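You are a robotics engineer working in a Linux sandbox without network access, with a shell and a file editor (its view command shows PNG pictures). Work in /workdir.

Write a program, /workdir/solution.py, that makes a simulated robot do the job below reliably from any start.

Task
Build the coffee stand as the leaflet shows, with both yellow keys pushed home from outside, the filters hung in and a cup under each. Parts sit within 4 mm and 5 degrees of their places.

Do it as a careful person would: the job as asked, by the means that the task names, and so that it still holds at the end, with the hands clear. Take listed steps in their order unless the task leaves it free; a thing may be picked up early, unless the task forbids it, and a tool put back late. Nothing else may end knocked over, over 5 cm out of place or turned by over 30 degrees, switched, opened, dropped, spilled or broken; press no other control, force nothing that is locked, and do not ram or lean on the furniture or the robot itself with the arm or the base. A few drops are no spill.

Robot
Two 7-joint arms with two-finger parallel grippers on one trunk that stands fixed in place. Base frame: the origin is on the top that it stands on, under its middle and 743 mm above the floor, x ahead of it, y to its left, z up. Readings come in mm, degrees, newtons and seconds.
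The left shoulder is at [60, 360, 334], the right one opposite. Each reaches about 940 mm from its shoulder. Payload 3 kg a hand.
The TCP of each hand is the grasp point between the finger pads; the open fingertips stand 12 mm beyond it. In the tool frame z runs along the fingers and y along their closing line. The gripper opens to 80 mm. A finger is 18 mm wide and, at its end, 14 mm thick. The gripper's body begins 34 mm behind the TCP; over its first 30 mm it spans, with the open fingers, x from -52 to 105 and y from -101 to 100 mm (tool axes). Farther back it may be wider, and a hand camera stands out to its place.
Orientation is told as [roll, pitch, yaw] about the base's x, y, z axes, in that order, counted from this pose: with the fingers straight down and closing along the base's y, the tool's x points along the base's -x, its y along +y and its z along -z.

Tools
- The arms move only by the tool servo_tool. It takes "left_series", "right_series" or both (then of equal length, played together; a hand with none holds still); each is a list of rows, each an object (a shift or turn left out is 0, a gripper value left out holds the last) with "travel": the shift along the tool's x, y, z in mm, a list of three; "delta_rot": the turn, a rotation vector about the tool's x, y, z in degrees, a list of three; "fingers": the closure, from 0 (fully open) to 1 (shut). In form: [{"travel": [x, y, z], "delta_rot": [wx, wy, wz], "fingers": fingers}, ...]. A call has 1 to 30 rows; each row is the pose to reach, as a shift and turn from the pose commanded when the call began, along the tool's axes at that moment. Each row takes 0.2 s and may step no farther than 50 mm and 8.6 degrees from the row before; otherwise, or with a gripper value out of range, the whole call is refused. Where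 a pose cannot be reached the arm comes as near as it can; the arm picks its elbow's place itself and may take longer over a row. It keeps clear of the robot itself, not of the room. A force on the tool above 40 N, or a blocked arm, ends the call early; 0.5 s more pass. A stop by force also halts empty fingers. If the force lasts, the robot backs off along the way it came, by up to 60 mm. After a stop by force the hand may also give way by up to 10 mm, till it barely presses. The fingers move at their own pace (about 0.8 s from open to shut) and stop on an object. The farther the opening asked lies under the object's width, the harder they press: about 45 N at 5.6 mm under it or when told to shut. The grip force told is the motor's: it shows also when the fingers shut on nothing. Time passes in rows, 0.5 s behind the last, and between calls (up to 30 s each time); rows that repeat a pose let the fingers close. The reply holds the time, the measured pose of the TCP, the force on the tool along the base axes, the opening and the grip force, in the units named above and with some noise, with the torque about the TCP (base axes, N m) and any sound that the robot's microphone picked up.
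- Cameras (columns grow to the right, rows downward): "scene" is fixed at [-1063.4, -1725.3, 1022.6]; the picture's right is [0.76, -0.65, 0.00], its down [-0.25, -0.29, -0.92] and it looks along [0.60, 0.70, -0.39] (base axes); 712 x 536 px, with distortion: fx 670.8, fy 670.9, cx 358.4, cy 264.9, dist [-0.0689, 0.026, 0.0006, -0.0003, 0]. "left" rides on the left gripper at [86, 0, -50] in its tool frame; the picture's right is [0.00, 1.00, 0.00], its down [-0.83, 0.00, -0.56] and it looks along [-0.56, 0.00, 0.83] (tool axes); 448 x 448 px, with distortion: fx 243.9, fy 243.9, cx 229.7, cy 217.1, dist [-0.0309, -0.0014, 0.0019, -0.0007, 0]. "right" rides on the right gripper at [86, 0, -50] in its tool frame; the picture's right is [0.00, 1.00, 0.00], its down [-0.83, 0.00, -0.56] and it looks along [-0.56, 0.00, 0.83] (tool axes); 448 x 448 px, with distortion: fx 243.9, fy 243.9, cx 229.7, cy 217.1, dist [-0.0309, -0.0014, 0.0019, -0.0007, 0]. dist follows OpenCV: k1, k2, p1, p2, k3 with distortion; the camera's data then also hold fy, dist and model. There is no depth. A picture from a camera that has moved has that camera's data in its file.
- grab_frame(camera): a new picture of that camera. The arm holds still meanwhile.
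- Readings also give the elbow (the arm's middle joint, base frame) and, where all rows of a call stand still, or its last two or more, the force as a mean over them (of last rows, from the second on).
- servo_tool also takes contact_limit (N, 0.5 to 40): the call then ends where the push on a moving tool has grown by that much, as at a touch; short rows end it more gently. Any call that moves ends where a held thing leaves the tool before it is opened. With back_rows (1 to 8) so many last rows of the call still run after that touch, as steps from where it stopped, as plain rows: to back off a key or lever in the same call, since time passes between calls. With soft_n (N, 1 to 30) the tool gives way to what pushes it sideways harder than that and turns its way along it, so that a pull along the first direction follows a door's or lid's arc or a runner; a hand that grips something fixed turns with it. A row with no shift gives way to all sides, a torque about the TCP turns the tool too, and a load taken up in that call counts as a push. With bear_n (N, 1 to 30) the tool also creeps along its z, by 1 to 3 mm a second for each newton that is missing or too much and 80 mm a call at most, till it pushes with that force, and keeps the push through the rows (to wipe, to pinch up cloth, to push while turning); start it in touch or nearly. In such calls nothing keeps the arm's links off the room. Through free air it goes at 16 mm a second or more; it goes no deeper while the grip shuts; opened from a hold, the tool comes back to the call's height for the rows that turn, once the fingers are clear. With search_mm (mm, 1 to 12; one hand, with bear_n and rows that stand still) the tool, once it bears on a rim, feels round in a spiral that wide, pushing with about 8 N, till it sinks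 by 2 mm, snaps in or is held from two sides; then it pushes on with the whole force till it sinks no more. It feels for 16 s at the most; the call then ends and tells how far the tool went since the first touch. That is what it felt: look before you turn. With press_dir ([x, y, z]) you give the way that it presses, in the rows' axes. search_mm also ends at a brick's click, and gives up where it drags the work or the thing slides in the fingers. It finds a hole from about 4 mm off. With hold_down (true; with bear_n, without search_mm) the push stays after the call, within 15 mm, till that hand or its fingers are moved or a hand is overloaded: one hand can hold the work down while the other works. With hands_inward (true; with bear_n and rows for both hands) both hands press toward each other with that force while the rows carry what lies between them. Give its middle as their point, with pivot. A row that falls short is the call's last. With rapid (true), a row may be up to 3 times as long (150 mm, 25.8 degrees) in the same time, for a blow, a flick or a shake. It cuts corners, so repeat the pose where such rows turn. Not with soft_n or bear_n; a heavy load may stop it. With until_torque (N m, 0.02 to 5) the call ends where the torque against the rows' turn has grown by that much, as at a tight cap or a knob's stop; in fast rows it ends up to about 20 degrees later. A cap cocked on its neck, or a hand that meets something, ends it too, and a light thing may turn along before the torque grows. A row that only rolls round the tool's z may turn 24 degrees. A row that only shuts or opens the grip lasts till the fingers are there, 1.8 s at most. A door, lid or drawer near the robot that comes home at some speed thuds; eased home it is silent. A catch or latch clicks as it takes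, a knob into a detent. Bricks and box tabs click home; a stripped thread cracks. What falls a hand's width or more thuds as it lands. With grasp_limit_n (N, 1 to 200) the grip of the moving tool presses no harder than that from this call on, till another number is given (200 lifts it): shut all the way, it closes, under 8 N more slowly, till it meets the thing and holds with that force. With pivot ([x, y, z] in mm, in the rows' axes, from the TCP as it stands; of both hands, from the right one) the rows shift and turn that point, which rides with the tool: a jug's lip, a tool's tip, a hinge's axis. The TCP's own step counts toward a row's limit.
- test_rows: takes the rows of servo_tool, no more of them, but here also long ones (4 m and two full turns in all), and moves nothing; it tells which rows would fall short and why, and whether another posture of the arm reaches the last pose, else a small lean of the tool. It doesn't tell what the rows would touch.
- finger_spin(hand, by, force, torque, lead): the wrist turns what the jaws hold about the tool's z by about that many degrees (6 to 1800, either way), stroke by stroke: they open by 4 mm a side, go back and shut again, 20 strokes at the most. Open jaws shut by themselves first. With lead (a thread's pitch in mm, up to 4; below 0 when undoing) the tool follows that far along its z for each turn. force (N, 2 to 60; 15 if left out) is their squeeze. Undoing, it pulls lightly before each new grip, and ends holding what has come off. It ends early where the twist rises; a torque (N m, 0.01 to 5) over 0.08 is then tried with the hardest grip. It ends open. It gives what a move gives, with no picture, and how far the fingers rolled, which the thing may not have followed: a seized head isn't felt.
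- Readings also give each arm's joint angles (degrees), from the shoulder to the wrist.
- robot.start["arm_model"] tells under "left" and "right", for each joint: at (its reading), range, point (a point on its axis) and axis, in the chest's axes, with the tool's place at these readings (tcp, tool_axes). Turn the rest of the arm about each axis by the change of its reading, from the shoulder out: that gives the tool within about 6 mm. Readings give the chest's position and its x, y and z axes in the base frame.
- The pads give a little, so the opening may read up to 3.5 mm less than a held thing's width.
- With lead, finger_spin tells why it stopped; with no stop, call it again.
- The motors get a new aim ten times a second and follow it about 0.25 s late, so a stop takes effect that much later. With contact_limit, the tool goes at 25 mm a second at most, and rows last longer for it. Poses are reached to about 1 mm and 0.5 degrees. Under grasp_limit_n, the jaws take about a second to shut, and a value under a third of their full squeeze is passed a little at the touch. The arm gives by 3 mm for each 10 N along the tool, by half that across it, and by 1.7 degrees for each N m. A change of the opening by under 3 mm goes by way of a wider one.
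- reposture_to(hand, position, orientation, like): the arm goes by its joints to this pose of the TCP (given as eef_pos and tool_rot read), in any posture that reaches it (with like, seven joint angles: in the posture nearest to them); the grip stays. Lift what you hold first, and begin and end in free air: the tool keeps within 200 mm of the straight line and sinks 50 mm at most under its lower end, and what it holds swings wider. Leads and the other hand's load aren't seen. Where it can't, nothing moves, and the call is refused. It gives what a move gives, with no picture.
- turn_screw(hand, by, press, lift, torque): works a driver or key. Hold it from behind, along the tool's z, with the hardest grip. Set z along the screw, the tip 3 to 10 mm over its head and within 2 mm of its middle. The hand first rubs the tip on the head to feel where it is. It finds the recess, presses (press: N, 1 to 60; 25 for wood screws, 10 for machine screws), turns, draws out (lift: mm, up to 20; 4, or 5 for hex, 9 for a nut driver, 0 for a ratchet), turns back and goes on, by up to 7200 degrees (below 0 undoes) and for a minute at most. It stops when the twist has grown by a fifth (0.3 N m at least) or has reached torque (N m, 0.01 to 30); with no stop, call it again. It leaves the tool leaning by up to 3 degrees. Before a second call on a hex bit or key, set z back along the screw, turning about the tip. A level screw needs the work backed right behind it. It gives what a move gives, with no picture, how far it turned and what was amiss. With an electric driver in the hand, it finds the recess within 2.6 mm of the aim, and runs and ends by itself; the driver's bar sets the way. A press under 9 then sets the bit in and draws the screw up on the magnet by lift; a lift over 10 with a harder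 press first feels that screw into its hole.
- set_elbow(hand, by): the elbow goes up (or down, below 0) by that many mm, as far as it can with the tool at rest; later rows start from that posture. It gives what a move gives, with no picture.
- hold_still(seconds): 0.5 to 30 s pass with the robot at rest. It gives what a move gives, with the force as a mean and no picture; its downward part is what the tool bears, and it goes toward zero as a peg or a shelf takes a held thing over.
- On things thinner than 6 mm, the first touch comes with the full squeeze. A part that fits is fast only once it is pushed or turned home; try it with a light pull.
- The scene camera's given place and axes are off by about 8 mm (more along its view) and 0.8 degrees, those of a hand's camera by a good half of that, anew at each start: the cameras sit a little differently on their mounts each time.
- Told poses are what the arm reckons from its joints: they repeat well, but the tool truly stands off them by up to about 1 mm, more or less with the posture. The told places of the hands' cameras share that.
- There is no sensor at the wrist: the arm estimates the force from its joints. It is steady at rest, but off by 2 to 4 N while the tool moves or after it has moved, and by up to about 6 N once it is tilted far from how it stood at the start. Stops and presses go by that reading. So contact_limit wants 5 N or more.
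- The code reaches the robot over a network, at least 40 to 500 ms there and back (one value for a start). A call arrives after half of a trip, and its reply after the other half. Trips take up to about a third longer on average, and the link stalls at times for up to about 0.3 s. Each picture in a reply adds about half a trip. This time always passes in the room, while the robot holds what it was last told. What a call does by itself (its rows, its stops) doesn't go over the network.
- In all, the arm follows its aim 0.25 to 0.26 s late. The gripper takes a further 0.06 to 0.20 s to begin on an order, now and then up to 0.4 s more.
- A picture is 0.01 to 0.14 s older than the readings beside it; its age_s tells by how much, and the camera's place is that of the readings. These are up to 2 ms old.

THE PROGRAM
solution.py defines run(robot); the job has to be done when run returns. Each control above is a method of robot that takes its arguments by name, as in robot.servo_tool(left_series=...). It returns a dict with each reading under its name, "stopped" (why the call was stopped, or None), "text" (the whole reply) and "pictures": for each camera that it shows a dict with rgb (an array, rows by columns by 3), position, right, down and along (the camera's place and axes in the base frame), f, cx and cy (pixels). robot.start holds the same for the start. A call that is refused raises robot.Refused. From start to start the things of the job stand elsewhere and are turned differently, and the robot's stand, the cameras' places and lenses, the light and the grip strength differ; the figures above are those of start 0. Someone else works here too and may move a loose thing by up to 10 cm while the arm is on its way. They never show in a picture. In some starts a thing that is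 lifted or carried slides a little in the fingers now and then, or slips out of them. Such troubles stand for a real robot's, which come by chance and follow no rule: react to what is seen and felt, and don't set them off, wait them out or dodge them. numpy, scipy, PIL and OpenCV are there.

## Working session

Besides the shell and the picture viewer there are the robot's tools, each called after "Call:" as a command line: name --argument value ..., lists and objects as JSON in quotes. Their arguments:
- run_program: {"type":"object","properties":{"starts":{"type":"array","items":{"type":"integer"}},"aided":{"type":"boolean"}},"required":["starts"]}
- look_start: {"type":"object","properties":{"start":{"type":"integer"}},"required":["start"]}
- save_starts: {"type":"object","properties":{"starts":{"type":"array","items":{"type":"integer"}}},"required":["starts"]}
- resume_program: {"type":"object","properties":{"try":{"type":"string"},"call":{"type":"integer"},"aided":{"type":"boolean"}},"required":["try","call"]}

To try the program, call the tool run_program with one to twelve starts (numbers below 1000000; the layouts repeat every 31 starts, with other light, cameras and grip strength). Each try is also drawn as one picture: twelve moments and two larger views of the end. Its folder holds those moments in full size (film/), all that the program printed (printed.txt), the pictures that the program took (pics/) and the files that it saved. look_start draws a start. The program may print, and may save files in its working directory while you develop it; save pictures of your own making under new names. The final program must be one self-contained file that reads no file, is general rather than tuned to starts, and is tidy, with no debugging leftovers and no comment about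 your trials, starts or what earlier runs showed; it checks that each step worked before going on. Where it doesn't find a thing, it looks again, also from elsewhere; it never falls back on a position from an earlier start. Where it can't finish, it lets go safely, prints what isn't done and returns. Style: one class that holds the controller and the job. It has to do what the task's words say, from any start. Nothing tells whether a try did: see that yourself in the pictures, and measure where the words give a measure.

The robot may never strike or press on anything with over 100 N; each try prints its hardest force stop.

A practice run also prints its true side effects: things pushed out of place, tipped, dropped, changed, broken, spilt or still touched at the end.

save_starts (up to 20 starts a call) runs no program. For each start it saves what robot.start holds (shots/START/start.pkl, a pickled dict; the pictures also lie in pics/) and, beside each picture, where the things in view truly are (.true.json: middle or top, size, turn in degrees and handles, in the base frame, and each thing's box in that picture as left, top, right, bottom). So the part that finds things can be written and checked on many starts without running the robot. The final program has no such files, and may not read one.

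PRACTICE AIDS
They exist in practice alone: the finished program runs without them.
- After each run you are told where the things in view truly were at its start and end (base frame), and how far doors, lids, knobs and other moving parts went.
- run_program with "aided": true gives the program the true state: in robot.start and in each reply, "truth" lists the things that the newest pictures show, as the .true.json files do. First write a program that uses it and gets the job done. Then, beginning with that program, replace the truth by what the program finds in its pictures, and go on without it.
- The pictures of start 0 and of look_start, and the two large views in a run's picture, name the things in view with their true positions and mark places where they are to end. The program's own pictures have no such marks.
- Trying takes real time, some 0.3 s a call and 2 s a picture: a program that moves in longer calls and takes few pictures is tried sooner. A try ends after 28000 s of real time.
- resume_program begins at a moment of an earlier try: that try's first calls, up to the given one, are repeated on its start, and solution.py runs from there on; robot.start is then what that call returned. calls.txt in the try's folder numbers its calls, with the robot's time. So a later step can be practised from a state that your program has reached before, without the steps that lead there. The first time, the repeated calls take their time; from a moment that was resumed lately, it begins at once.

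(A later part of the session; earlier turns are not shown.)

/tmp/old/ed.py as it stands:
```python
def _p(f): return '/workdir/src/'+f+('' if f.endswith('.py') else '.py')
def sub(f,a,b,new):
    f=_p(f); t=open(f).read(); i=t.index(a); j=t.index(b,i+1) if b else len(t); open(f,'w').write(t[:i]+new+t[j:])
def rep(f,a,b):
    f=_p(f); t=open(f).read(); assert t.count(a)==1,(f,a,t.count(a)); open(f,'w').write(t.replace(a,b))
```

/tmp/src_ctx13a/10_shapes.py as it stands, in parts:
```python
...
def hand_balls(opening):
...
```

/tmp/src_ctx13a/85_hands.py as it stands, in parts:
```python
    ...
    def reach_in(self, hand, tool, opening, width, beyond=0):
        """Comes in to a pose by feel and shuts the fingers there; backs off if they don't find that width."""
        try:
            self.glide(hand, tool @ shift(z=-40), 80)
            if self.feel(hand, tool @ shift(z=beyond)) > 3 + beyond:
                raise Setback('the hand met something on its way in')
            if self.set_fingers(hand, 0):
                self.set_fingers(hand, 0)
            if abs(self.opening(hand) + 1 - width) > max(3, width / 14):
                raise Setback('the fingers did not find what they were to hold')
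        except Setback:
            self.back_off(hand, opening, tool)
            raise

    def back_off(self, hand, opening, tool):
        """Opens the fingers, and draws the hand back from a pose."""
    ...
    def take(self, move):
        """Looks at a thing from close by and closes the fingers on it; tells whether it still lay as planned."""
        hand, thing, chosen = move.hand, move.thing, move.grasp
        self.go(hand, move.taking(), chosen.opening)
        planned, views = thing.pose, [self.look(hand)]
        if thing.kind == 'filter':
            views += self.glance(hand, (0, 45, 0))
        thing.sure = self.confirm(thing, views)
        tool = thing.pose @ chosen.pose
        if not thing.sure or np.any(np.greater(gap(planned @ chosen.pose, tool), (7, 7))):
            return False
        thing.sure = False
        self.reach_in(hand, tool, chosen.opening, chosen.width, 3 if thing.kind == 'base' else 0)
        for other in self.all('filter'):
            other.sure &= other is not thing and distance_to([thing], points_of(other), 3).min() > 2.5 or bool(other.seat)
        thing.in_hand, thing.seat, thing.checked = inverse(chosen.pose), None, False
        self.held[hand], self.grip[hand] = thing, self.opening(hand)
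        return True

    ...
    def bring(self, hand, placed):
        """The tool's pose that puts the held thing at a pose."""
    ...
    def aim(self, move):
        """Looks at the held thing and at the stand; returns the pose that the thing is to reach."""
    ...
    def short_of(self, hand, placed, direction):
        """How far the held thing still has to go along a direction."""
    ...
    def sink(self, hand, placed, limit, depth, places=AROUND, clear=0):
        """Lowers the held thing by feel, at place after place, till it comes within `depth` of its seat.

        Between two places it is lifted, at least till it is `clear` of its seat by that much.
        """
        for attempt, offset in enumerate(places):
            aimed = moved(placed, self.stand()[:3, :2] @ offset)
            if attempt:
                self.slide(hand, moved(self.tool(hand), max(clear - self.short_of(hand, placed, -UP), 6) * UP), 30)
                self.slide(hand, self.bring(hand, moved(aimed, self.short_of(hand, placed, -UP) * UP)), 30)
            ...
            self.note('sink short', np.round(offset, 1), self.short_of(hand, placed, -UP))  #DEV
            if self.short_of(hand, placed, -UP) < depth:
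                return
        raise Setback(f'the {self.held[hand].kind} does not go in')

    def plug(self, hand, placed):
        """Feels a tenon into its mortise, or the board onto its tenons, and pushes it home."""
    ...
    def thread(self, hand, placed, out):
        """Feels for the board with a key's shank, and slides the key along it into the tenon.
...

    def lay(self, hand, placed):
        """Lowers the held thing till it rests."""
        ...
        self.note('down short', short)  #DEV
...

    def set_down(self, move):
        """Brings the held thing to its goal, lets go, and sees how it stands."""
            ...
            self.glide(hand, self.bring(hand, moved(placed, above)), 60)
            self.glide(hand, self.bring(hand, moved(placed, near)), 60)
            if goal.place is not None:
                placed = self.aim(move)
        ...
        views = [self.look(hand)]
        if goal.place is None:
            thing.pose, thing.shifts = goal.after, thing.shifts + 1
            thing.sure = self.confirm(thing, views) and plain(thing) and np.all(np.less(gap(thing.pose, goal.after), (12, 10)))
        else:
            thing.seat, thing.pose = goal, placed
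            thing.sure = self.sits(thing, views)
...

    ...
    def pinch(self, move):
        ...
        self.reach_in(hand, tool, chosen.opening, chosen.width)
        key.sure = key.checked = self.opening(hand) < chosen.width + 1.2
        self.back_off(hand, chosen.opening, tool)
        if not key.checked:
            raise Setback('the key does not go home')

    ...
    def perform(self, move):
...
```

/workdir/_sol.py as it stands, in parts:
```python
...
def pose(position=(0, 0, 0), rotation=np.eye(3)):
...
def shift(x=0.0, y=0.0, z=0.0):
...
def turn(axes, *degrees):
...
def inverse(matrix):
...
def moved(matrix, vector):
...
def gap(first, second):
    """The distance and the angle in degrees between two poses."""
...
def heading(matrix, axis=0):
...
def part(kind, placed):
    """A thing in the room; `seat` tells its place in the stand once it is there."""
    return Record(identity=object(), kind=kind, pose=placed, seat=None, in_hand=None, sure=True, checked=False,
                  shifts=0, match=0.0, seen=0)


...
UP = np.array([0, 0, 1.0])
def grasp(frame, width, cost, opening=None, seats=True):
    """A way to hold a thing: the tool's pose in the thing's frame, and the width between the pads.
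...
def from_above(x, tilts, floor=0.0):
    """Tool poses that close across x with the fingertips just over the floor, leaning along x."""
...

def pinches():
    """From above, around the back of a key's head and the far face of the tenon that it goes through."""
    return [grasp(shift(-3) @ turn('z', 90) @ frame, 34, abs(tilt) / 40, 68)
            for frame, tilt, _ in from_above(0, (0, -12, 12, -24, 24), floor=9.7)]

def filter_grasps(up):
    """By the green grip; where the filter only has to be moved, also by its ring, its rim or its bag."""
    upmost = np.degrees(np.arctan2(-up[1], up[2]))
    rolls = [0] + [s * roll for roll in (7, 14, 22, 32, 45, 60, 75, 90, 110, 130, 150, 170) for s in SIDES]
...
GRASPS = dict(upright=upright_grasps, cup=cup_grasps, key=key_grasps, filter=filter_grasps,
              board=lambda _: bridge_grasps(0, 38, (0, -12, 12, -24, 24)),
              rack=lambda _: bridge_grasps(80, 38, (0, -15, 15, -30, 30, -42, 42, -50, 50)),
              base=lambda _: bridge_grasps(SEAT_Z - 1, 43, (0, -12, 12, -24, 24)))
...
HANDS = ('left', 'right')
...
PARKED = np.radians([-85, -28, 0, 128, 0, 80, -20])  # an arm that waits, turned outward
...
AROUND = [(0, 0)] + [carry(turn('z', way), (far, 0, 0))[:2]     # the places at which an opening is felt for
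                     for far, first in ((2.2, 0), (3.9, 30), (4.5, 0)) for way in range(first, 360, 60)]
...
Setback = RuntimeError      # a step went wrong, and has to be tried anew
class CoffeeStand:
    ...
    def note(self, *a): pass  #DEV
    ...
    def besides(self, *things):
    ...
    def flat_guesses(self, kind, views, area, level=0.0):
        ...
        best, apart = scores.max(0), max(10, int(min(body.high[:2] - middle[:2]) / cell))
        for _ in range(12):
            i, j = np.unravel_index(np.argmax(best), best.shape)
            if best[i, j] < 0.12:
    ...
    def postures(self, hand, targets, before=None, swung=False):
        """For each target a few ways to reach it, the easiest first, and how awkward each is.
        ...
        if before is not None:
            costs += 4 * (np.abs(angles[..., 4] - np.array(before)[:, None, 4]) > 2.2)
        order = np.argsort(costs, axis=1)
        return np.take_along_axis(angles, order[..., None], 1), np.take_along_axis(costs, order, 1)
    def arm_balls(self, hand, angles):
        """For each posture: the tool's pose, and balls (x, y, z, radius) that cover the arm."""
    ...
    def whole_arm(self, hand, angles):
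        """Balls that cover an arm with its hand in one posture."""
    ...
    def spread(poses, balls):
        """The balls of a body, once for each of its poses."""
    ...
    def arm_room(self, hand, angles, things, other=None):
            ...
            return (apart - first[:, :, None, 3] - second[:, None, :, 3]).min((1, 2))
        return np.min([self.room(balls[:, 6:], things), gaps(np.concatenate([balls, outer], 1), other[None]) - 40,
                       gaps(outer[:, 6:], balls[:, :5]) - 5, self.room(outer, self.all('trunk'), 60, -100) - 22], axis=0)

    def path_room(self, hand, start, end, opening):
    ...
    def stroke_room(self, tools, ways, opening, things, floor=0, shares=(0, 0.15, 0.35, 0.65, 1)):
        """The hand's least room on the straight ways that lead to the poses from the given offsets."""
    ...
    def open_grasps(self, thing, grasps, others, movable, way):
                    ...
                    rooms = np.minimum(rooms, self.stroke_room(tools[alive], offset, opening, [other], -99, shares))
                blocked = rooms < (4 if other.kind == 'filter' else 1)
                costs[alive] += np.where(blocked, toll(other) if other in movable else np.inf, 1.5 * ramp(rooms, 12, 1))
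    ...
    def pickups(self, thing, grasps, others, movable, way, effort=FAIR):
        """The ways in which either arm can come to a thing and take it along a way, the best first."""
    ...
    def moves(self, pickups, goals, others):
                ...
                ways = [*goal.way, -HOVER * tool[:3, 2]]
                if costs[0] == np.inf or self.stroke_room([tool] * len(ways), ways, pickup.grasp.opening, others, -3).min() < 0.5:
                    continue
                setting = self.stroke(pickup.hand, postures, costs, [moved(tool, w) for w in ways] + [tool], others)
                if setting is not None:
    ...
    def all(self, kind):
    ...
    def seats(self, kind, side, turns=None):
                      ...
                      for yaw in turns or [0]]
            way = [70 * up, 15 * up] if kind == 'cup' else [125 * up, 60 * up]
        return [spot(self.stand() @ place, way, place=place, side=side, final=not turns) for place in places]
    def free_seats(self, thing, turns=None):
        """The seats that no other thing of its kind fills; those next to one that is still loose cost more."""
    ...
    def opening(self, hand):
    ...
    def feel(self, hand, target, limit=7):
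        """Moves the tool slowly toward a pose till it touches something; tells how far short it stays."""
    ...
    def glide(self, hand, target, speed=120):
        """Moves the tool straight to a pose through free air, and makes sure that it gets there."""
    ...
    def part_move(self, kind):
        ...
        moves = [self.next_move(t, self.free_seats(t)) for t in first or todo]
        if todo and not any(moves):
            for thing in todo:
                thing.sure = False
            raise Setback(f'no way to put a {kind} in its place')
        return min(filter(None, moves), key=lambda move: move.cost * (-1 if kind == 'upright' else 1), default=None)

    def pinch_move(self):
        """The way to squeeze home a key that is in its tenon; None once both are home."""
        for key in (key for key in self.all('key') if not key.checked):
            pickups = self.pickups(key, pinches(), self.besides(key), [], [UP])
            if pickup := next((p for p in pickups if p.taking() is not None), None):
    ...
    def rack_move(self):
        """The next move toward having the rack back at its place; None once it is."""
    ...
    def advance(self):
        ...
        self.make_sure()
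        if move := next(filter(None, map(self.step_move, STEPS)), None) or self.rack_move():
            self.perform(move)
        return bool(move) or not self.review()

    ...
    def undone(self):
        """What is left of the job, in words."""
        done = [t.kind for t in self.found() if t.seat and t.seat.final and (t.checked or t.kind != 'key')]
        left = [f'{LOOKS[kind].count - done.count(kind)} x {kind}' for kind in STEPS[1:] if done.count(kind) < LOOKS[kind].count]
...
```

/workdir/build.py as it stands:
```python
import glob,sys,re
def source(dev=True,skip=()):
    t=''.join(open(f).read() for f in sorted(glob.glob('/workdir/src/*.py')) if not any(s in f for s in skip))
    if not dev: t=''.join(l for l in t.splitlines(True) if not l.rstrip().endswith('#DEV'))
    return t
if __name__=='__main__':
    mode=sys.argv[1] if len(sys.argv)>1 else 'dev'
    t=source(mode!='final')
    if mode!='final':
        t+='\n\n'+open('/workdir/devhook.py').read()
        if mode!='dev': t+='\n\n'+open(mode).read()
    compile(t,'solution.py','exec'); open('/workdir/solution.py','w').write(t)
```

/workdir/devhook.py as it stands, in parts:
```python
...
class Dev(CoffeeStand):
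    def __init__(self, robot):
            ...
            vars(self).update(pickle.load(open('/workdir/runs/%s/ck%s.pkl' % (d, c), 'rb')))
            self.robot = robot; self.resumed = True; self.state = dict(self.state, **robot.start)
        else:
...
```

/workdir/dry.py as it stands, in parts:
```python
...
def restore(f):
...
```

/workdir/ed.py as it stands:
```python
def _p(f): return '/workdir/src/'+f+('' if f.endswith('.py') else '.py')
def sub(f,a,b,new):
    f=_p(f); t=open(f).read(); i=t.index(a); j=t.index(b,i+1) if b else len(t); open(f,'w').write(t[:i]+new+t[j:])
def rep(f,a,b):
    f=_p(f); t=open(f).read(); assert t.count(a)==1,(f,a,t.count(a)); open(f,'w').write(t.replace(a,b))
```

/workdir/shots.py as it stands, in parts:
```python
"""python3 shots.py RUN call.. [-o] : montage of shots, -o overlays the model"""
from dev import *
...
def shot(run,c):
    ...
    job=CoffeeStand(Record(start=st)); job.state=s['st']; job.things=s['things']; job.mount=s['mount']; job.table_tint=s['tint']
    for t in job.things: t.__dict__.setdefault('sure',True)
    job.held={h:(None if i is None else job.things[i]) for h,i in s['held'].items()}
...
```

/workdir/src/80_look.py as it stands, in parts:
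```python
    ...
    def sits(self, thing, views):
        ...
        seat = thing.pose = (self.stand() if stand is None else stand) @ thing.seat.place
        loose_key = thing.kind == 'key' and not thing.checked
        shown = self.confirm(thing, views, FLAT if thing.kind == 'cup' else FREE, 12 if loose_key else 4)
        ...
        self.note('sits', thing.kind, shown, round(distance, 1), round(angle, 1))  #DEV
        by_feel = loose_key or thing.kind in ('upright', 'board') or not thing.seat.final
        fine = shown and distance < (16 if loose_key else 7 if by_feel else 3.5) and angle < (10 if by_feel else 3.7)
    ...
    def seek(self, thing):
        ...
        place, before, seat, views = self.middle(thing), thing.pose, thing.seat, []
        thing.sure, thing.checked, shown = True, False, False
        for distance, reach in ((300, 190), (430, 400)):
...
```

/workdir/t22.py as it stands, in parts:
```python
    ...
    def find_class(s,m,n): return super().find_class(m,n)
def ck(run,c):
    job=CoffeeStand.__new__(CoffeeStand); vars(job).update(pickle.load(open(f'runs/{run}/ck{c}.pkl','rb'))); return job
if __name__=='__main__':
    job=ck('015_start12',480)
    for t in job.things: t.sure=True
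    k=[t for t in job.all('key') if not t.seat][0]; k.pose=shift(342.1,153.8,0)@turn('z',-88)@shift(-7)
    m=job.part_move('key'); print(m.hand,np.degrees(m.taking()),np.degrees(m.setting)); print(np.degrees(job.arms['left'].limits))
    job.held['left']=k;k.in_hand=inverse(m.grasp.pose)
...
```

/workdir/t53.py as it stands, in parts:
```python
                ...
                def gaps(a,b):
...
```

```bash
cd /workdir && cat > /tmp/e2.py <<'EOF'
import sys; sys.path.insert(0,'/workdir')
from ed import *
# 4
rep('60_plan', """                if costs[0] == np.inf or self.stroke_room([tool] * len(ways), ways, pickup.grasp.opening, others, -3).min() < 0.5:
                    continue
""", """                if costs[0] == np.inf or any(
                        self.stroke_room([tool] * len(ways), ways, pickup.grasp.opening, things, floor).min() < need
                        for things, floor, need in ((others, -3, 0.5), (hung, -99, 8))):
                    continue
""")
rep('60_plan', """        for _ in range(12):
            batch, options""", """        hung = [t for t in others if t.kind == 'filter' and t.seat]
        for _ in range(12):
            batch, options""")
rep('60_plan', "blocked = rooms < (4 if other.kind == 'filter' else 1)", "blocked = rooms < (1 if other.kind != 'filter' else 7 if other.seat else 4)")
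# 5
rep('60_plan', "[125 * up, 60 * up]", "[125 * up, 95 * up]")
rep('85_hands', """            if self.short_of(hand, placed, -UP) < depth:
                return
""", """            if self.short_of(hand, placed, -UP) < depth:
                return
            if self.short_of(hand, placed, -UP) > 48:
                break
""")
# 6
sub('85_hands', "    def lay(self, hand, placed):", "    def set_down", '''    def lay(self, hand, placed, leeway):
        """Lowers the held thing till it rests, which may be early by some leeway."""
        for limit in (6, 9):
            short = self.feel(hand, self.bring(hand, moved(placed, -5 * UP)), limit) - 5
            self.note('down short', short)  #DEV
            if short < 8:
                return
        if short > leeway:
            raise Setback(f'something is in the way of the {self.held[hand].kind}')

    def insert(self, move, placed):
        """Brings the held part from above its seat into it; returns the seat's pose as last seen."""
        hand, kind, near = move.hand, move.thing.kind, move.goal.way[1]
        self.glide(hand, self.bring(hand, moved(placed, near)), 60)
        placed = self.aim(move)
        self.glide(hand, self.bring(hand, moved(placed, near)), 60)
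        if kind == 'cup':
            self.lay(hand, placed, 8)
        elif kind == 'filter':
            self.sink(hand, placed, 6, 8, AROUND[:13])
        elif kind == 'key':
            self.thread(hand, placed, near * [1, 1, 0])
        else:
            self.plug(hand, placed)
        return placed

''')
sub('85_hands', """            self.glide(hand, self.bring(hand, moved(placed, near)), 60)
            if goal.place is not None:""", "        except Setback:\n            if self.held[hand] and", """            if goal.place is None:
                self.lay(hand, placed, 45)
            else:
                placed = self.insert(move, placed)
""")
# 7
rep('85_hands', """        key.sure = key.checked = self.opening(hand) < chosen.width + 1.2
        self.back_off(hand, chosen.opening, tool)
        if not key.checked:""", """        key.sure = self.opening(hand) < chosen.width + 1.2
        key.pinches = key.sure * (key.pinches + 1)
        self.back_off(hand, chosen.opening, tool)
        if not key.sure:""")
rep('85_hands', "thing.in_hand, thing.seat, thing.checked = inverse(chosen.pose), None, False", "thing.in_hand, thing.seat, thing.pinches, thing.rough = inverse(chosen.pose), None, 0, False")
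rep('80_look', "thing.kind == 'key' and not thing.checked", "thing.kind == 'key' and not thing.pinches")
rep('80_look', "thing.sure, thing.checked, shown = True, False, False", "thing.sure, thing.pinches, shown = True, 0, False")
rep('80_look', "thing.kind in ('upright', 'board') or not thing.seat.final", "thing.kind in ('upright', 'board') or thing.rough or not thing.seat.final")
rep('10_shapes', "sure=True, checked=False,\n                  shifts=0,", "sure=True, rough=False,\n                  pinches=0, shifts=0,")
rep('90_job', '''    def pinch_move(self):
        """The way to squeeze home a key that is in its tenon; None once both are home."""
        for key in (key for key in self.all('key') if not key.checked):''', '''    def pinch_move(self, times=1):
        """The way to squeeze home a key that is in its tenon; None once both were squeezed so many times."""
        for key in (key for key in self.all('key') if key.pinches < times):''')
rep('90_job', "None) or self.rack_move():\n            self.perform(move)\n        return bool(move) or", "None) or self.rack_move() or self.pinch_move(2):\n            self.perform(move)\n        return bool(move) or")
rep('90_job', "t.seat.final and (t.checked or t.kind != 'key')]", "t.seat.final and not t.rough and (t.pinches or t.kind != 'key')]")
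# 1b
rep('90_job', """        if todo and not any(moves):
            for thing in todo:
                thing.sure = False
""", """        if todo and not any(moves):
            for thing in todo:      # one that is nearly in its place stays there, and the work goes on
                near = [seat for seat in self.free_seats(thing) if np.all(np.less(gap(thing.pose, seat.pose), (7, 10)))]
                thing.seat, thing.rough, thing.sure = next(iter(near), thing.seat), bool(near), bool(near)
""")
# 8
rep('50_arm', """            costs += 4 * (np.abs(angles[..., 4] - np.array(before)[:, None, 4]) > 2.2)
""", """            before = np.array(before)[:, None]
            costs += 4 * (np.abs(angles - before)[..., 4] > 2.2) + 8 * ((angles[..., 5] < 0.2) != (before[..., 5] < 0.2))
""")
rep('50_arm', """gaps(np.concatenate([balls, outer], 1), other[None]) - 40,
                       gaps(outer[:, 6:], balls[:, :5]) - 5, self.room""", """gaps(np.concatenate([balls, outer], 1), other[None]) - 40,
                       gaps(outer, other[None, :2]) - 95, gaps(outer[:, 6:], balls[:, :5]) - 5,
                       self.room""")
EOF
python3 /tmp/e2.py && grep -n "checked" src/*.py *.py | head; python3 build.py dev; sed -n '/def set_down/,/def change_plan/p' src/85_hands.py; cat dry.py; python3 t53.py 2>&1 | cut -c1-170 | awk '$3=="r" || $1~/020_start31/' | head -30
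```

```text
src/00_head.py:4:paths are planned against those shapes, joints are closed by feel, and every step is checked.
_sol.py:4:paths are planned against those shapes, joints are closed by feel, and every step is checked.
_sol.py:360:    return Record(identity=object(), kind=kind, pose=placed, seat=None, in_hand=None, sure=True, checked=False,
_sol.py:1971:        loose_key = thing.kind == 'key' and not thing.checked
_sol.py:2003:        thing.sure, thing.checked, shown = True, False, False
_sol.py:2098:        thing.in_hand, thing.seat, thing.checked = inverse(chosen.pose), None, False
_sol.py:2312:        key.sure = key.checked = self.opening(hand) < chosen.width + 1.2
_sol.py:2314:        if not key.checked:
_sol.py:2387:        for key in (key for key in self.all('key') if not key.checked):
_sol.py:2435:        done = [t.kind for t in self.found() if t.seat and t.seat.final and (t.checked or t.kind != 'key')]
    def set_down(self, move):
        """Brings the held thing to its goal, lets go, and sees how it stands."""
        hand, thing, goal = move.hand, move.thing, move.goal
        self.go(hand, move.setting)
        above, near = goal.way
        placed, start = self.aim(move), self.tool(hand)
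        try:
            self.glide(hand, self.bring(hand, moved(placed, above)), 60)
            if goal.place is None:
                self.lay(hand, placed, 45)
            else:
                placed = self.insert(move, placed)
        except Setback:
            if self.held[hand] and self.short_of(hand, moved(placed, near), unit(near)) > 2:
                self.slide(hand, moved(self.tool(hand), self.short_of(hand, moved(placed, near), unit(near)) * unit(near)), 30)
            self.slide(hand, start, 60)
            raise
        self.release(hand, move.grasp.opening)
        views = [self.look(hand)]
        if goal.place is None:
            thing.pose, thing.shifts = goal.after, thing.shifts + 1
            thing.sure = self.confirm(thing, views) and plain(thing) and np.all(np.less(gap(thing.pose, goal.after), (12, 10)))
        else:
            thing.seat, thing.pose = goal, placed
            thing.sure = self.sits(thing, views)
        self.note('set', thing.kind, thing.sure, np.round(gap(thing.pose, placed), 1))  #DEV

    def change_plan(self, move, goals):
from dev import *
import plan2d,warnings
warnings.simplefilter('ignore')
class Dry(CoffeeStand):
    def setq(s,h,q):
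        T=s.forward(h,q)[0][0]; s.state=dict(s.state); s.state[h+'_joint angles']=np.degrees(q); s.state[h+'_eef_pos']=T[:3,3]
        s.state[h+'_tool_rot']=Rotation.from_matrix((T@DOWN)[:3,:3]).as_euler('xyz',degrees=True)
    def dump(s,tag,*x):
        pickle.dump(({k:v for k,v in vars(s).items() if k not in('robot','ims')},x),open(f'v/st_{s.no}_{tag}.pkl','wb'))
    def travel(s,h,q):
        if np.abs(s.joints(h)-q).max()<0.03: return
        w=(s.held[h] and (s.route(h,s.joints(h),q,s.opening(h),25,80) or s.o.append('^') or s.route(h,s.joints(h),q,s.opening(h),25,180) or s.o.append('^^'))) or s.route(h,s.joints(h),q,s.opening(h),25) or s.o.append("~") or s.route(h,s.joints(h),q,s.opening(h),10)
        if w is None: s.o.append('!!NOROUTE%d'%s.n); s.dump('route%d'%s.n,h,q)
        s.setq(h,q)
    def review(s): return True
    def make_sure(s): pass
    def set_fingers(s,h,o,**k): s.state=dict(s.state); s.state[h+'_opening']=o
    def sl(s,h,T): s.setq(h,s.solve(h,T[None],s.joints(h)[None],pull=0,rounds=15)[0][0])
    def perform(s,m):
        h=m.hand; t=m.thing
        s.dump('m%d'%s.n,t,m.goal and m.goal.pose)
        if len(sys.argv)==2: s.ims.append(plan2d.draw(s.things,'%d %s'%(s.n,t.kind),.36))
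        if m.goal is None:
            s.go(h,m.taking(),m.grasp.opening); t.checked=True; s.o.append('p'+h[0]); return
        s.go(h,m.taking(),m.grasp.opening); T=t.pose@m.grasp.pose; s.sl(h,T); s.held[h]=t; t.in_hand=inverse(m.grasp.pose); s.set_fingers(h,m.grasp.width)
        if t.kind=='rack': s.o.append('skim' if s.may_skim(m) else 'FLY')
        s.sl(h,moved(T,m.way[-1]))
        if t.kind=='base': s.site=None
        else: s.go(h,m.setting)
        s.held[h]=None; s.set_fingers(h,m.grasp.opening)
        if t.kind=='rack' and s.rack_home is None: s.rack_home=t.pose
        a=T; b=m.goal.pose@m.grasp.pose
        s.o.append('%s%s%s%.0f/%.0f'%(t.kind[0].upper() if m.goal.final else t.kind[:2], '^' if m.goal.place is not None and not m.goal.final else ':',h[0],np.degrees(np.arccos(min(1,-a[2,2]))),np.degrees(np.arccos(min(1,-b[2,2])))))
        t.pose=m.goal.after; t.seat=m.goal if m.goal.place is not None else None; t.shifts+=t.seat is None
        s.sl(h,b@shift(z=-HOVER)); s.n+=1
def restore(f):
    d,x=pickle.load(open(f,'rb')); job=Dry.__new__(Dry); vars(job).update(d); return job,x
def dry(n):
    job,V,T=mk(n); job.__class__=Dry; job.o=[]; job.ims=[]; job.n=0; job.no=n; t0=time.time()
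    job.things,job.mount,job.table_tint,job.top=pickle.load(open(f'sv/full{n}.pkl','rb')); job.things=[part(t.kind,t.pose) for t in job.things]
    job.all('beyond')[0].pose=job.all('leaflet')[0].pose
    for h in HANDS: job.setq(h,PARKED)
    ims=[plan2d.draw(job.things,str(n),.45)]; fails=0
    while job.n<30:
        try:
            if not job.advance(): break
        except Setback as e:
            job.o.append('!!'+str(e).replace('no way to put a ','').replace(' in its place','')[:12]); job.dump('stuck'); fails+=1
            if fails>1: break
    if not all(k.checked for k in job.all('key')): job.o.append('!!pinch')
    r=job.all('rack')[0]
    if job.rack_home is not None and gap(r.pose,job.rack_home)[0]>40: job.o.append('!!RACK')
    ims.append(plan2d.draw(job.things,str(n),.45))
    if job.ims: mont(job.ims[:16],'v/m.png',4)
    cv2.imwrite(f'v/dry{n}.png',np.hstack(ims))
    print(n,'%ds'%(time.time()-t0),job.n,job.stand()[:2,3].round(),*job.o,flush=True)
if __name__=='__main__':
    for a in sys.argv[1:]: dry(int(a))
020_start31 450 l [  68   31   15  109  -16   69 -135] [ 157. -160.  106.] oth (49, 16, 2) self (351, 2, 4) trunk 30 things 101
020_start45 362 r [ 73  39  -1  95 -38  54 -62] [335. 257. 122.] oth (50, 16, 0) self (360, 2, 4) trunk 83 things 128
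021_start45 682 r [-68  37 103 130 -36 117 -83] [ 378. -286.  300.] oth (399, 16, 5) self (163, 18, 1) trunk 200 things 200
021_start53 374 r [ 73  42  -5  94 -40  41 -76] [365. 283. 108.] oth (79, 16, 0) self (361, 2, 4) trunk 110 things 31
021_start53 924 r [  33   73 -123  166   50  100 -111] [  91. -580.  232.] oth (399, 5, 5) self (22, 44, 0) trunk 84 things 154
021_start57 187 r [ 76  48  -7  85 -42  43 -78] [367. 321. 105.] oth (60, 16, 0) self (371, 2, 4) trunk 85 things 172
021_start60 567 r [ 78  42 -13  91 -58  36  53] [404. 315. 161.] oth (96, 15, 0) self (359, 2, 4) trunk 139 things 39
```

```bash
cd /workdir && python3 - <<'EOF'
from ed import *
rep('50_arm','other[None, :2]) - 95','other[None, :3]) - 95')
rep('85_hands',"key.pinches = key.sure * (key.pinches + 1)","key.pinches, key.rough = key.sure * (key.pinches + 1), False")
t=open('dry.py').read().replace("t.checked=True","t.pinches+=1").replace("all(k.checked for","all(k.pinches==2 for"); open('dry.py','w').write(t)
t=open('devhook.py').read().replace("self.robot = robot; self.resumed = True;","[(t.__dict__.setdefault('pinches', int(t.__dict__.get('checked', 0))), t.__dict__.setdefault('rough', False)) for t in self.things]\n            self.robot = robot; self.resumed = True;"); open('devhook.py','w').write(t)
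open('t22.py','a').write('''
_ck2=ck
def ck(run,c):
    job=_ck2(run,c)
    for t in job.things: t.__dict__.setdefault('pinches', int(t.__dict__.get('checked', 0))); t.__dict__.setdefault('rough', False)
    return job
''')
t=open('shots.py').read().replace("t.__dict__.setdefault('sure',True)","t.__dict__.setdefault('sure',True); t.__dict__.setdefault('pinches', int(t.__dict__.get('checked', 0))); t.__dict__.setdefault('rough', False)"); open('shots.py','w').write(t)
EOF
python3 build.py dev; cat pr.sh; timeout 570 bash pr.sh dry.py 0 3 7 12 18 22 27 30 2>&1 | cut -c1-330
```

```text
# bash pr.sh script n1 n2 ... : two processes
export OMP_NUM_THREADS=1 OPENBLAS_NUM_THREADS=1; s=$1; shift; a=(); b=(); i=0; for x in "$@"; do if (( i++ % 2 )); then b+=($x); else a+=($x); fi; done
(python3 $s ${a[@]} > v/o1.txt 2>&1 & sleep 2; python3 $s ${b[@]} > v/o2.txt 2>&1; wait); cat v/o1.txt v/o2.txt | sort -n -s
0 140s 19 [319.   4.] bo:l12/12 cu:r0/0 ba:l0/0 fi:r71/20 ^ ^^ up:l34/34 skim ra:r50/50 cu:r30/30 U:r24/66 U:r34/56 C:r0/0 C:r30/30 B:l0/0 K:l0/0 K:l15/15 pl pr fi^r30/72 F:r7/7 fi^r13/65 F:l22/22 skim R:r50/50 !!pinch
3 103s 20 [317.   4.] bo:r0/0 ke:r0/0 ba:l0/0 cu:l0/0 fi:r21/20 skim ra:r50/50 cu:l15/15 U:l34/56 U:r34/56 ^ C:l30/30 C:l15/15 B:l0/0 K:r0/0 ^ ke:r0/0 K:l0/0 pl pr fi^r40/73 F:l7/7 fi^r41/66 F:r7/7 skim R:r50/50 !!pinch
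7 12s 3 [337. -26.] bo:l0/0 cu:r0/0 ke:r0/0 !!the base can !!the base can !!pinch
12 88s 20 [349. -95.] cu:l0/0 cu:l0/0 ke:r0/0 ke:l0/0 ba:l0/0 fi:r50/43 ^ ^^ up:r34/34 U:l34/56 U:r24/66 C:l0/0 C:l30/30 B:l0/0 K:r0/0 ke:l0/0 K:r40/40 pr pl fi^r30/72 F:l7/7 fi:r37/38 fi^r17/58 F:l7/7 !!pinch
18 131s 23 [326. -19.] cu:l0/0 cu:l0/0 ke:r0/0 ba:l0/0 fi:r40/46 up:l34/34 fi:r22/43 skim ra:r50/50 U:l34/56 U:r34/56 ^ C:l0/0 ^ C:l30/30 ~ bo:l24/24 B:l0/0 ke:r35/35 K:r15/15 skim ra:r30/30 K:r30/30 pr pl fi^r17/58 F:l32/32 fi^r17/58 F:l12/12 skim R:r50/50 !!pinch
22 58s 15 [321. -20.] bo:l0/0 ke:r0/0 ba:l0/0 fi:r22/22 U:r34/56 up:r12/12 U:l34/56 C:r30/30 C:l30/30 B:l0/0 K:r0/0 K:r30/30 pl pr F:r28/24 fi^r40/73 F:l0/0 !!pinch
27 91s 20 [ 360. -110.] cu:l0/0 ke:r0/0 ke:l15/15 fi:r19/20 ba:l0/0 FLY ra:r50/50 ^ up:r24/24 U:l34/56 U:l34/56 C:l0/0 ^ C:l30/30 B:r12/12 K:l15/15 K:r48/48 pl pl fi^r30/72 F:l7/7 fi:r12/12 fi^r40/73 F:l20/20 skim R:r50/50 !!pinch
30 7s 2 [344. -58.] bo:l0/0 ke:r0/0 !!the base can !!the base can !!pinch
```

```bash
cd /workdir && grep -n "def key_shape" -A8 src/10_shapes.py; cat > t56.py <<'EOF'
from dry import *
for n in (7,30):
    job,_=restore(f'v/st_{n}_stuck.pkl'); base=job.all('base')[0]; others=job.besides(base)
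    print(n,base.pose[:3,3].round(),heading(base.pose),job.site[:3,3])
    P=job.pickups(base, GRASPS['base'](UP), others, list(filter(job.loose, others)), [(job.site - base.pose)[:3, 3]])
    for p in P[:10]:
        h=p.hand; qq=job.postures(h,[base.pose@p.grasp.pose])[0][0,0]
        tools,balls=job.arm_balls(h,qq[None]); other=job.whole_arm(HANDS[h=='left'],PARKED)
        outer=np.concatenate([balls[:,8:],job.spread(tools,hand_balls(80)[::12])],1)
        def gaps(a,b):
            ap=np.linalg.norm(a[:,:,None,:3]-b[:,None,:,:3],axis=3); g=(ap-a[:,:,None,3]-b[:,None,:,3])[0]; i=np.unravel_index(g.argmin(),g.shape); return int(g.min()),int(i[0]),int(i[1])
        print(h,round(p.cost,1),p.taking() is not None,np.degrees(qq).round(),tools[0,:3,3].round(),gaps(outer,other[None,:3]),gaps(outer[:,:9],other[None,:3]))
EOF
python3 t56.py
```

```text
133:def key_shape():
134-    """The origin lies under the head's front; x runs along the shank to the tip."""
135-    solids = [box((-20, -8, 0), (0, 8, 22)), box((0, -5, 0), (24, 5, 9)), box((24, -4, 0), (34, 4, 7))]
136-    lines = [frame_line(-10, 10, 8, 22), [(34, -3, 6), (34, 3, 6)]]
137-    lines += [[(1, s * 5, 9), (24, s * 5, 9), (34, s * 3, 6)] for s in SIDES]
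138-    lines += [[(x, s * 8, 3), (x, s * 8, 20)] for x in (-20, 0) for s in SIDES]
139-    lines += [frame_line(-10, 10, 8, 0.4)] + [[(1, s * 5, 0.4), (24, s * 5, 0.4)] for s in SIDES]
140-    return shape(solids, (), lines)
141-
7 [ 229. -206.   -0.] 96.84648732828477 [336.77 -26.45  -0.  ]
left 0.2 False [ 61.  36.  12. 116. -14.  29. -90.] [ 229. -206.   40.] (118, 8, 1) (118, 8, 1)
left 0.3 False [ 67.  35.   6. 117.  -7.  28.  85.] [ 229. -206.   40.] (110, 8, 1) (110, 8, 1)
left 0.5 False [  53.   37.   19.  115.    1.   32. -106.] [ 229. -206.   41.] (96, 8, 1) (96, 8, 1)
left 0.5 False [ 59.  36.  13. 115.   7.  33.  70.] [ 229. -206.   41.] (87, 8, 1) (87, 8, 1)
left 0.6 False [ 69.  35.   5. 116. -31.  30. -73.] [ 229. -206.   41.] (116, 10, 1) (132, 7, 1)
left 0.7 False [ 84.  35.  -9. 118. -15.  27.  97.] [ 229. -206.   41.] (127, 7, 1) (127, 7, 1)
left 0.8 False [ 52.  39.  17. 111.  19.  40.  58.] [ 229. -206.   42.] (81, 8, 1) (81, 8, 1)
left 0.9 False [  47.   40.   23.  112.   13.   39. -118.] [ 229. -206.   42.] (88, 8, 1) (88, 8, 1)
left 1.3 False [105.  39. -28. 118. -15.  27. 103.] [ 229. -206.   42.] (119, 6, 1) (119, 6, 1)
left 1.6 False [ 75.  35.   2. 115. -46.  36. -57.] [ 229. -206.   42.] (109, 6, 1) (109, 6, 1)
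30 [ 224. -202.    0.] 85.21164816137576 [343.59 -58.23   0.  ]
left 0.3 False [  61.   35.   12.  118.  -15.   29. -101.] [ 224. -202.   40.] (122, 10, 1) (123, 8, 1)
left 0.3 False [ 67.  35.   6. 118.  -8.  28.  74.] [ 224. -202.   40.] (116, 8, 1) (116, 8, 1)
left 0.5 False [ 59.  36.  13. 114.   6.  35.  60.] [ 224. -202.   41.] (85, 8, 1) (85, 8, 1)
left 0.5 False [  53.   37.   18.  114.   -1.   35. -116.] [ 224. -202.   41.] (94, 8, 1) (94, 8, 1)
left 0.6 False [ 69.  34.   5. 119. -33.  26. -82.] [ 224. -202.   41.] (122, 10, 1) (145, 7, 1)
left 0.7 False [ 76.  34.  -2. 120. -25.  24.  93.] [ 224. -202.   41.] (143, 7, 1) (143, 7, 1)
left 0.8 False [ 54.  39.  16. 109.  16.  45.  50.] [ 224. -202.   42.] (74, 8, 1) (74, 8, 1)
left 1.0 False [ 74.  34.   1. 118. -53.  30. -62.] [ 224. -202.   42.] (125, 6, 1) (125, 6, 1)
left 1.2 False [103.  37. -27. 122. -23.  20.  98.] [ 224. -202.   42.] (138, 6, 1) (138, 6, 1)
left 1.3 False [  49.   40.   21.  110.   11.   44. -126.] [ 224. -202.   42.] (81, 8, 1) (81, 8, 1)
```

```bash
cd /workdir && python3 - <<'EOF'
from ed import *
rep('50_arm','other[None, :3]) - 95','other[None, :3]) - 60')
sub('15_grasps','''    return [grasp(shift(-3) @ turn('z', 90) @ frame, 34''','\n\ndef filter_grasps','''    return [grasp(shift(-3) @ turn('z', 90) @ frame, 34, abs(tilt) / 40, opening)
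            for frame, tilt, _ in from_above(0, (0, -12, 12, -24, 24), floor=9.7)]
''')
rep('15_grasps','def pinches():','def pinches(opening):')
rep('90_job',"self.pickups(key, pinches(), self.besides(key), [], [UP])","self.pickups(key, pinches(42 if key.pinches else 68), self.besides(key), [], [UP])")
EOF
python3 build.py dev;  timeout 570 bash pr.sh dry.py 7 30 22 12 5 9 14 2>&1 | cut -c1-330
```

```text
5 78s 19 [318.  -9.] bo:l12/12 cu:r0/0 ke:l0/0 ba:l0/0 skim ra:r30/30 U:r34/56 U:l34/56 C:r0/0 ^ C:r30/30 B:l0/0 K:l0/0 ke:l40/40 K:l15/15 pr pl fi^r40/71 F:l7/7 skim ra:r15/15 fi^r32/72 F:r7/7 skim R:r30/30 pr pl
7 59s 17 [337. -26.] bo:l0/0 cu:r0/0 ke:r0/0 ba:l0/0 fi:r15/10 U:r34/56 U:l34/56 C:r0/0 C:r30/30 B:l0/0 K:r0/0 K:r15/15 pr pl F:r41/66 skim ra:r50/50 fi^r32/72 F:r7/7 skim R:r50/50 pr pl
9 76s 18 [346. -71.] cu:l0/0 ke:l0/0 ba:l0/0 skim ra:r50/50 U:r34/56 U:l34/56 C:l0/0 ^ C:l30/30 bo:l24/24 B:r0/0 K:l0/0 K:r30/30 pr pl skim ra:r42/42 F:r22/64 skim ra:r42/42 fi^r32/72 F:l7/7 skim R:r50/50 pr pl
12 82s 19 [349. -95.] cu:l0/0 cu:l0/0 ke:r0/0 ke:l0/0 ba:l0/0 fi:r50/27 ^ ^^ up:r34/34 U:l34/56 U:l34/56 ^ C:l0/0 C:l30/30 B:l0/0 K:l0/0 K:r0/0 pr pl fi^r30/72 F:l7/7 fi:r37/38 fi^r30/72 F:l7/7 pr pl
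14 172s 22 [ 312. -189.] bo:r0/0 cu:r0/0 ke:r0/0 fi:r37/29 ba:l12/12 FLY ra:r50/50 up:r24/24 U:r12/78 U:r34/56 ^ C:l0/0 ~ cu:r0/0 C:r15/15 B:r24/24 K:l0/0 ke:r0/0 ke:r45/25 K:r30/30 pl pl ~ F:r34/78 fi:r38/38 fi^r12/65 F:r45/45 FLY ^ R:r50/50 pl pl
22 56s 16 [321. -20.] bo:l0/0 ke:r0/0 ba:l0/0 fi:r22/22 U:r34/56 up:r12/12 U:l34/56 ^ C:r30/30 C:l30/30 B:l0/0 K:r0/0 K:r30/30 pl pr F:r41/66 ~ skim ra:r30/30 F:r28/21 skim R:r50/50 pl pr
30 31s 12 [344. -58.] bo:l0/0 ke:r0/0 ba:l0/0 U:r34/56 U:l34/56 ^ C:l0/0 C:r0/0 B:l0/0 K:r0/0 K:r30/30 pr pl F:r14/14 F:r21/22 pr pl
```

```bash
cd /workdir && python3 - <<'EOF'
from ed import *
sub('15_grasps','''    return [grasp(shift(-3) @ turn('z', 90) @ frame, 34''','\n\ndef filter_grasps','''    return [grasp(shift(-3) @ turn('z', 90) @ frame, 34, abs(tilt) / 40 + 3 * (opening < 68), opening)
            for frame, tilt, _ in from_above(0, (0, -12, 12, -24, 24), floor=9.7) for opening in (68, 42)]
''')
rep('15_grasps','def pinches(opening):','def pinches():')
rep('90_job',"pinches(42 if key.pinches else 68)","pinches()")
EOF
python3 build.py dev;  timeout 570 bash pr.sh dry.py 30 22 2>&1 | cut -c1-330
```

```text
22 53s 16 [321. -20.] bo:l0/0 ke:r0/0 ba:l0/0 fi:r22/22 U:r34/56 up:r12/12 U:l34/56 ^ C:r30/30 C:l30/30 B:l0/0 K:r0/0 K:r30/30 pl pr F:r41/66 ~ skim ra:r30/30 F:r28/21 skim R:r50/50 pl pr
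30 28s 12 [344. -58.] bo:l0/0 ke:r0/0 ba:l0/0 U:r34/56 U:l34/56 ^ C:l0/0 C:r0/0 B:l0/0 K:r0/0 K:r30/30 pr pl F:r14/14 F:r21/22 pr pl
```

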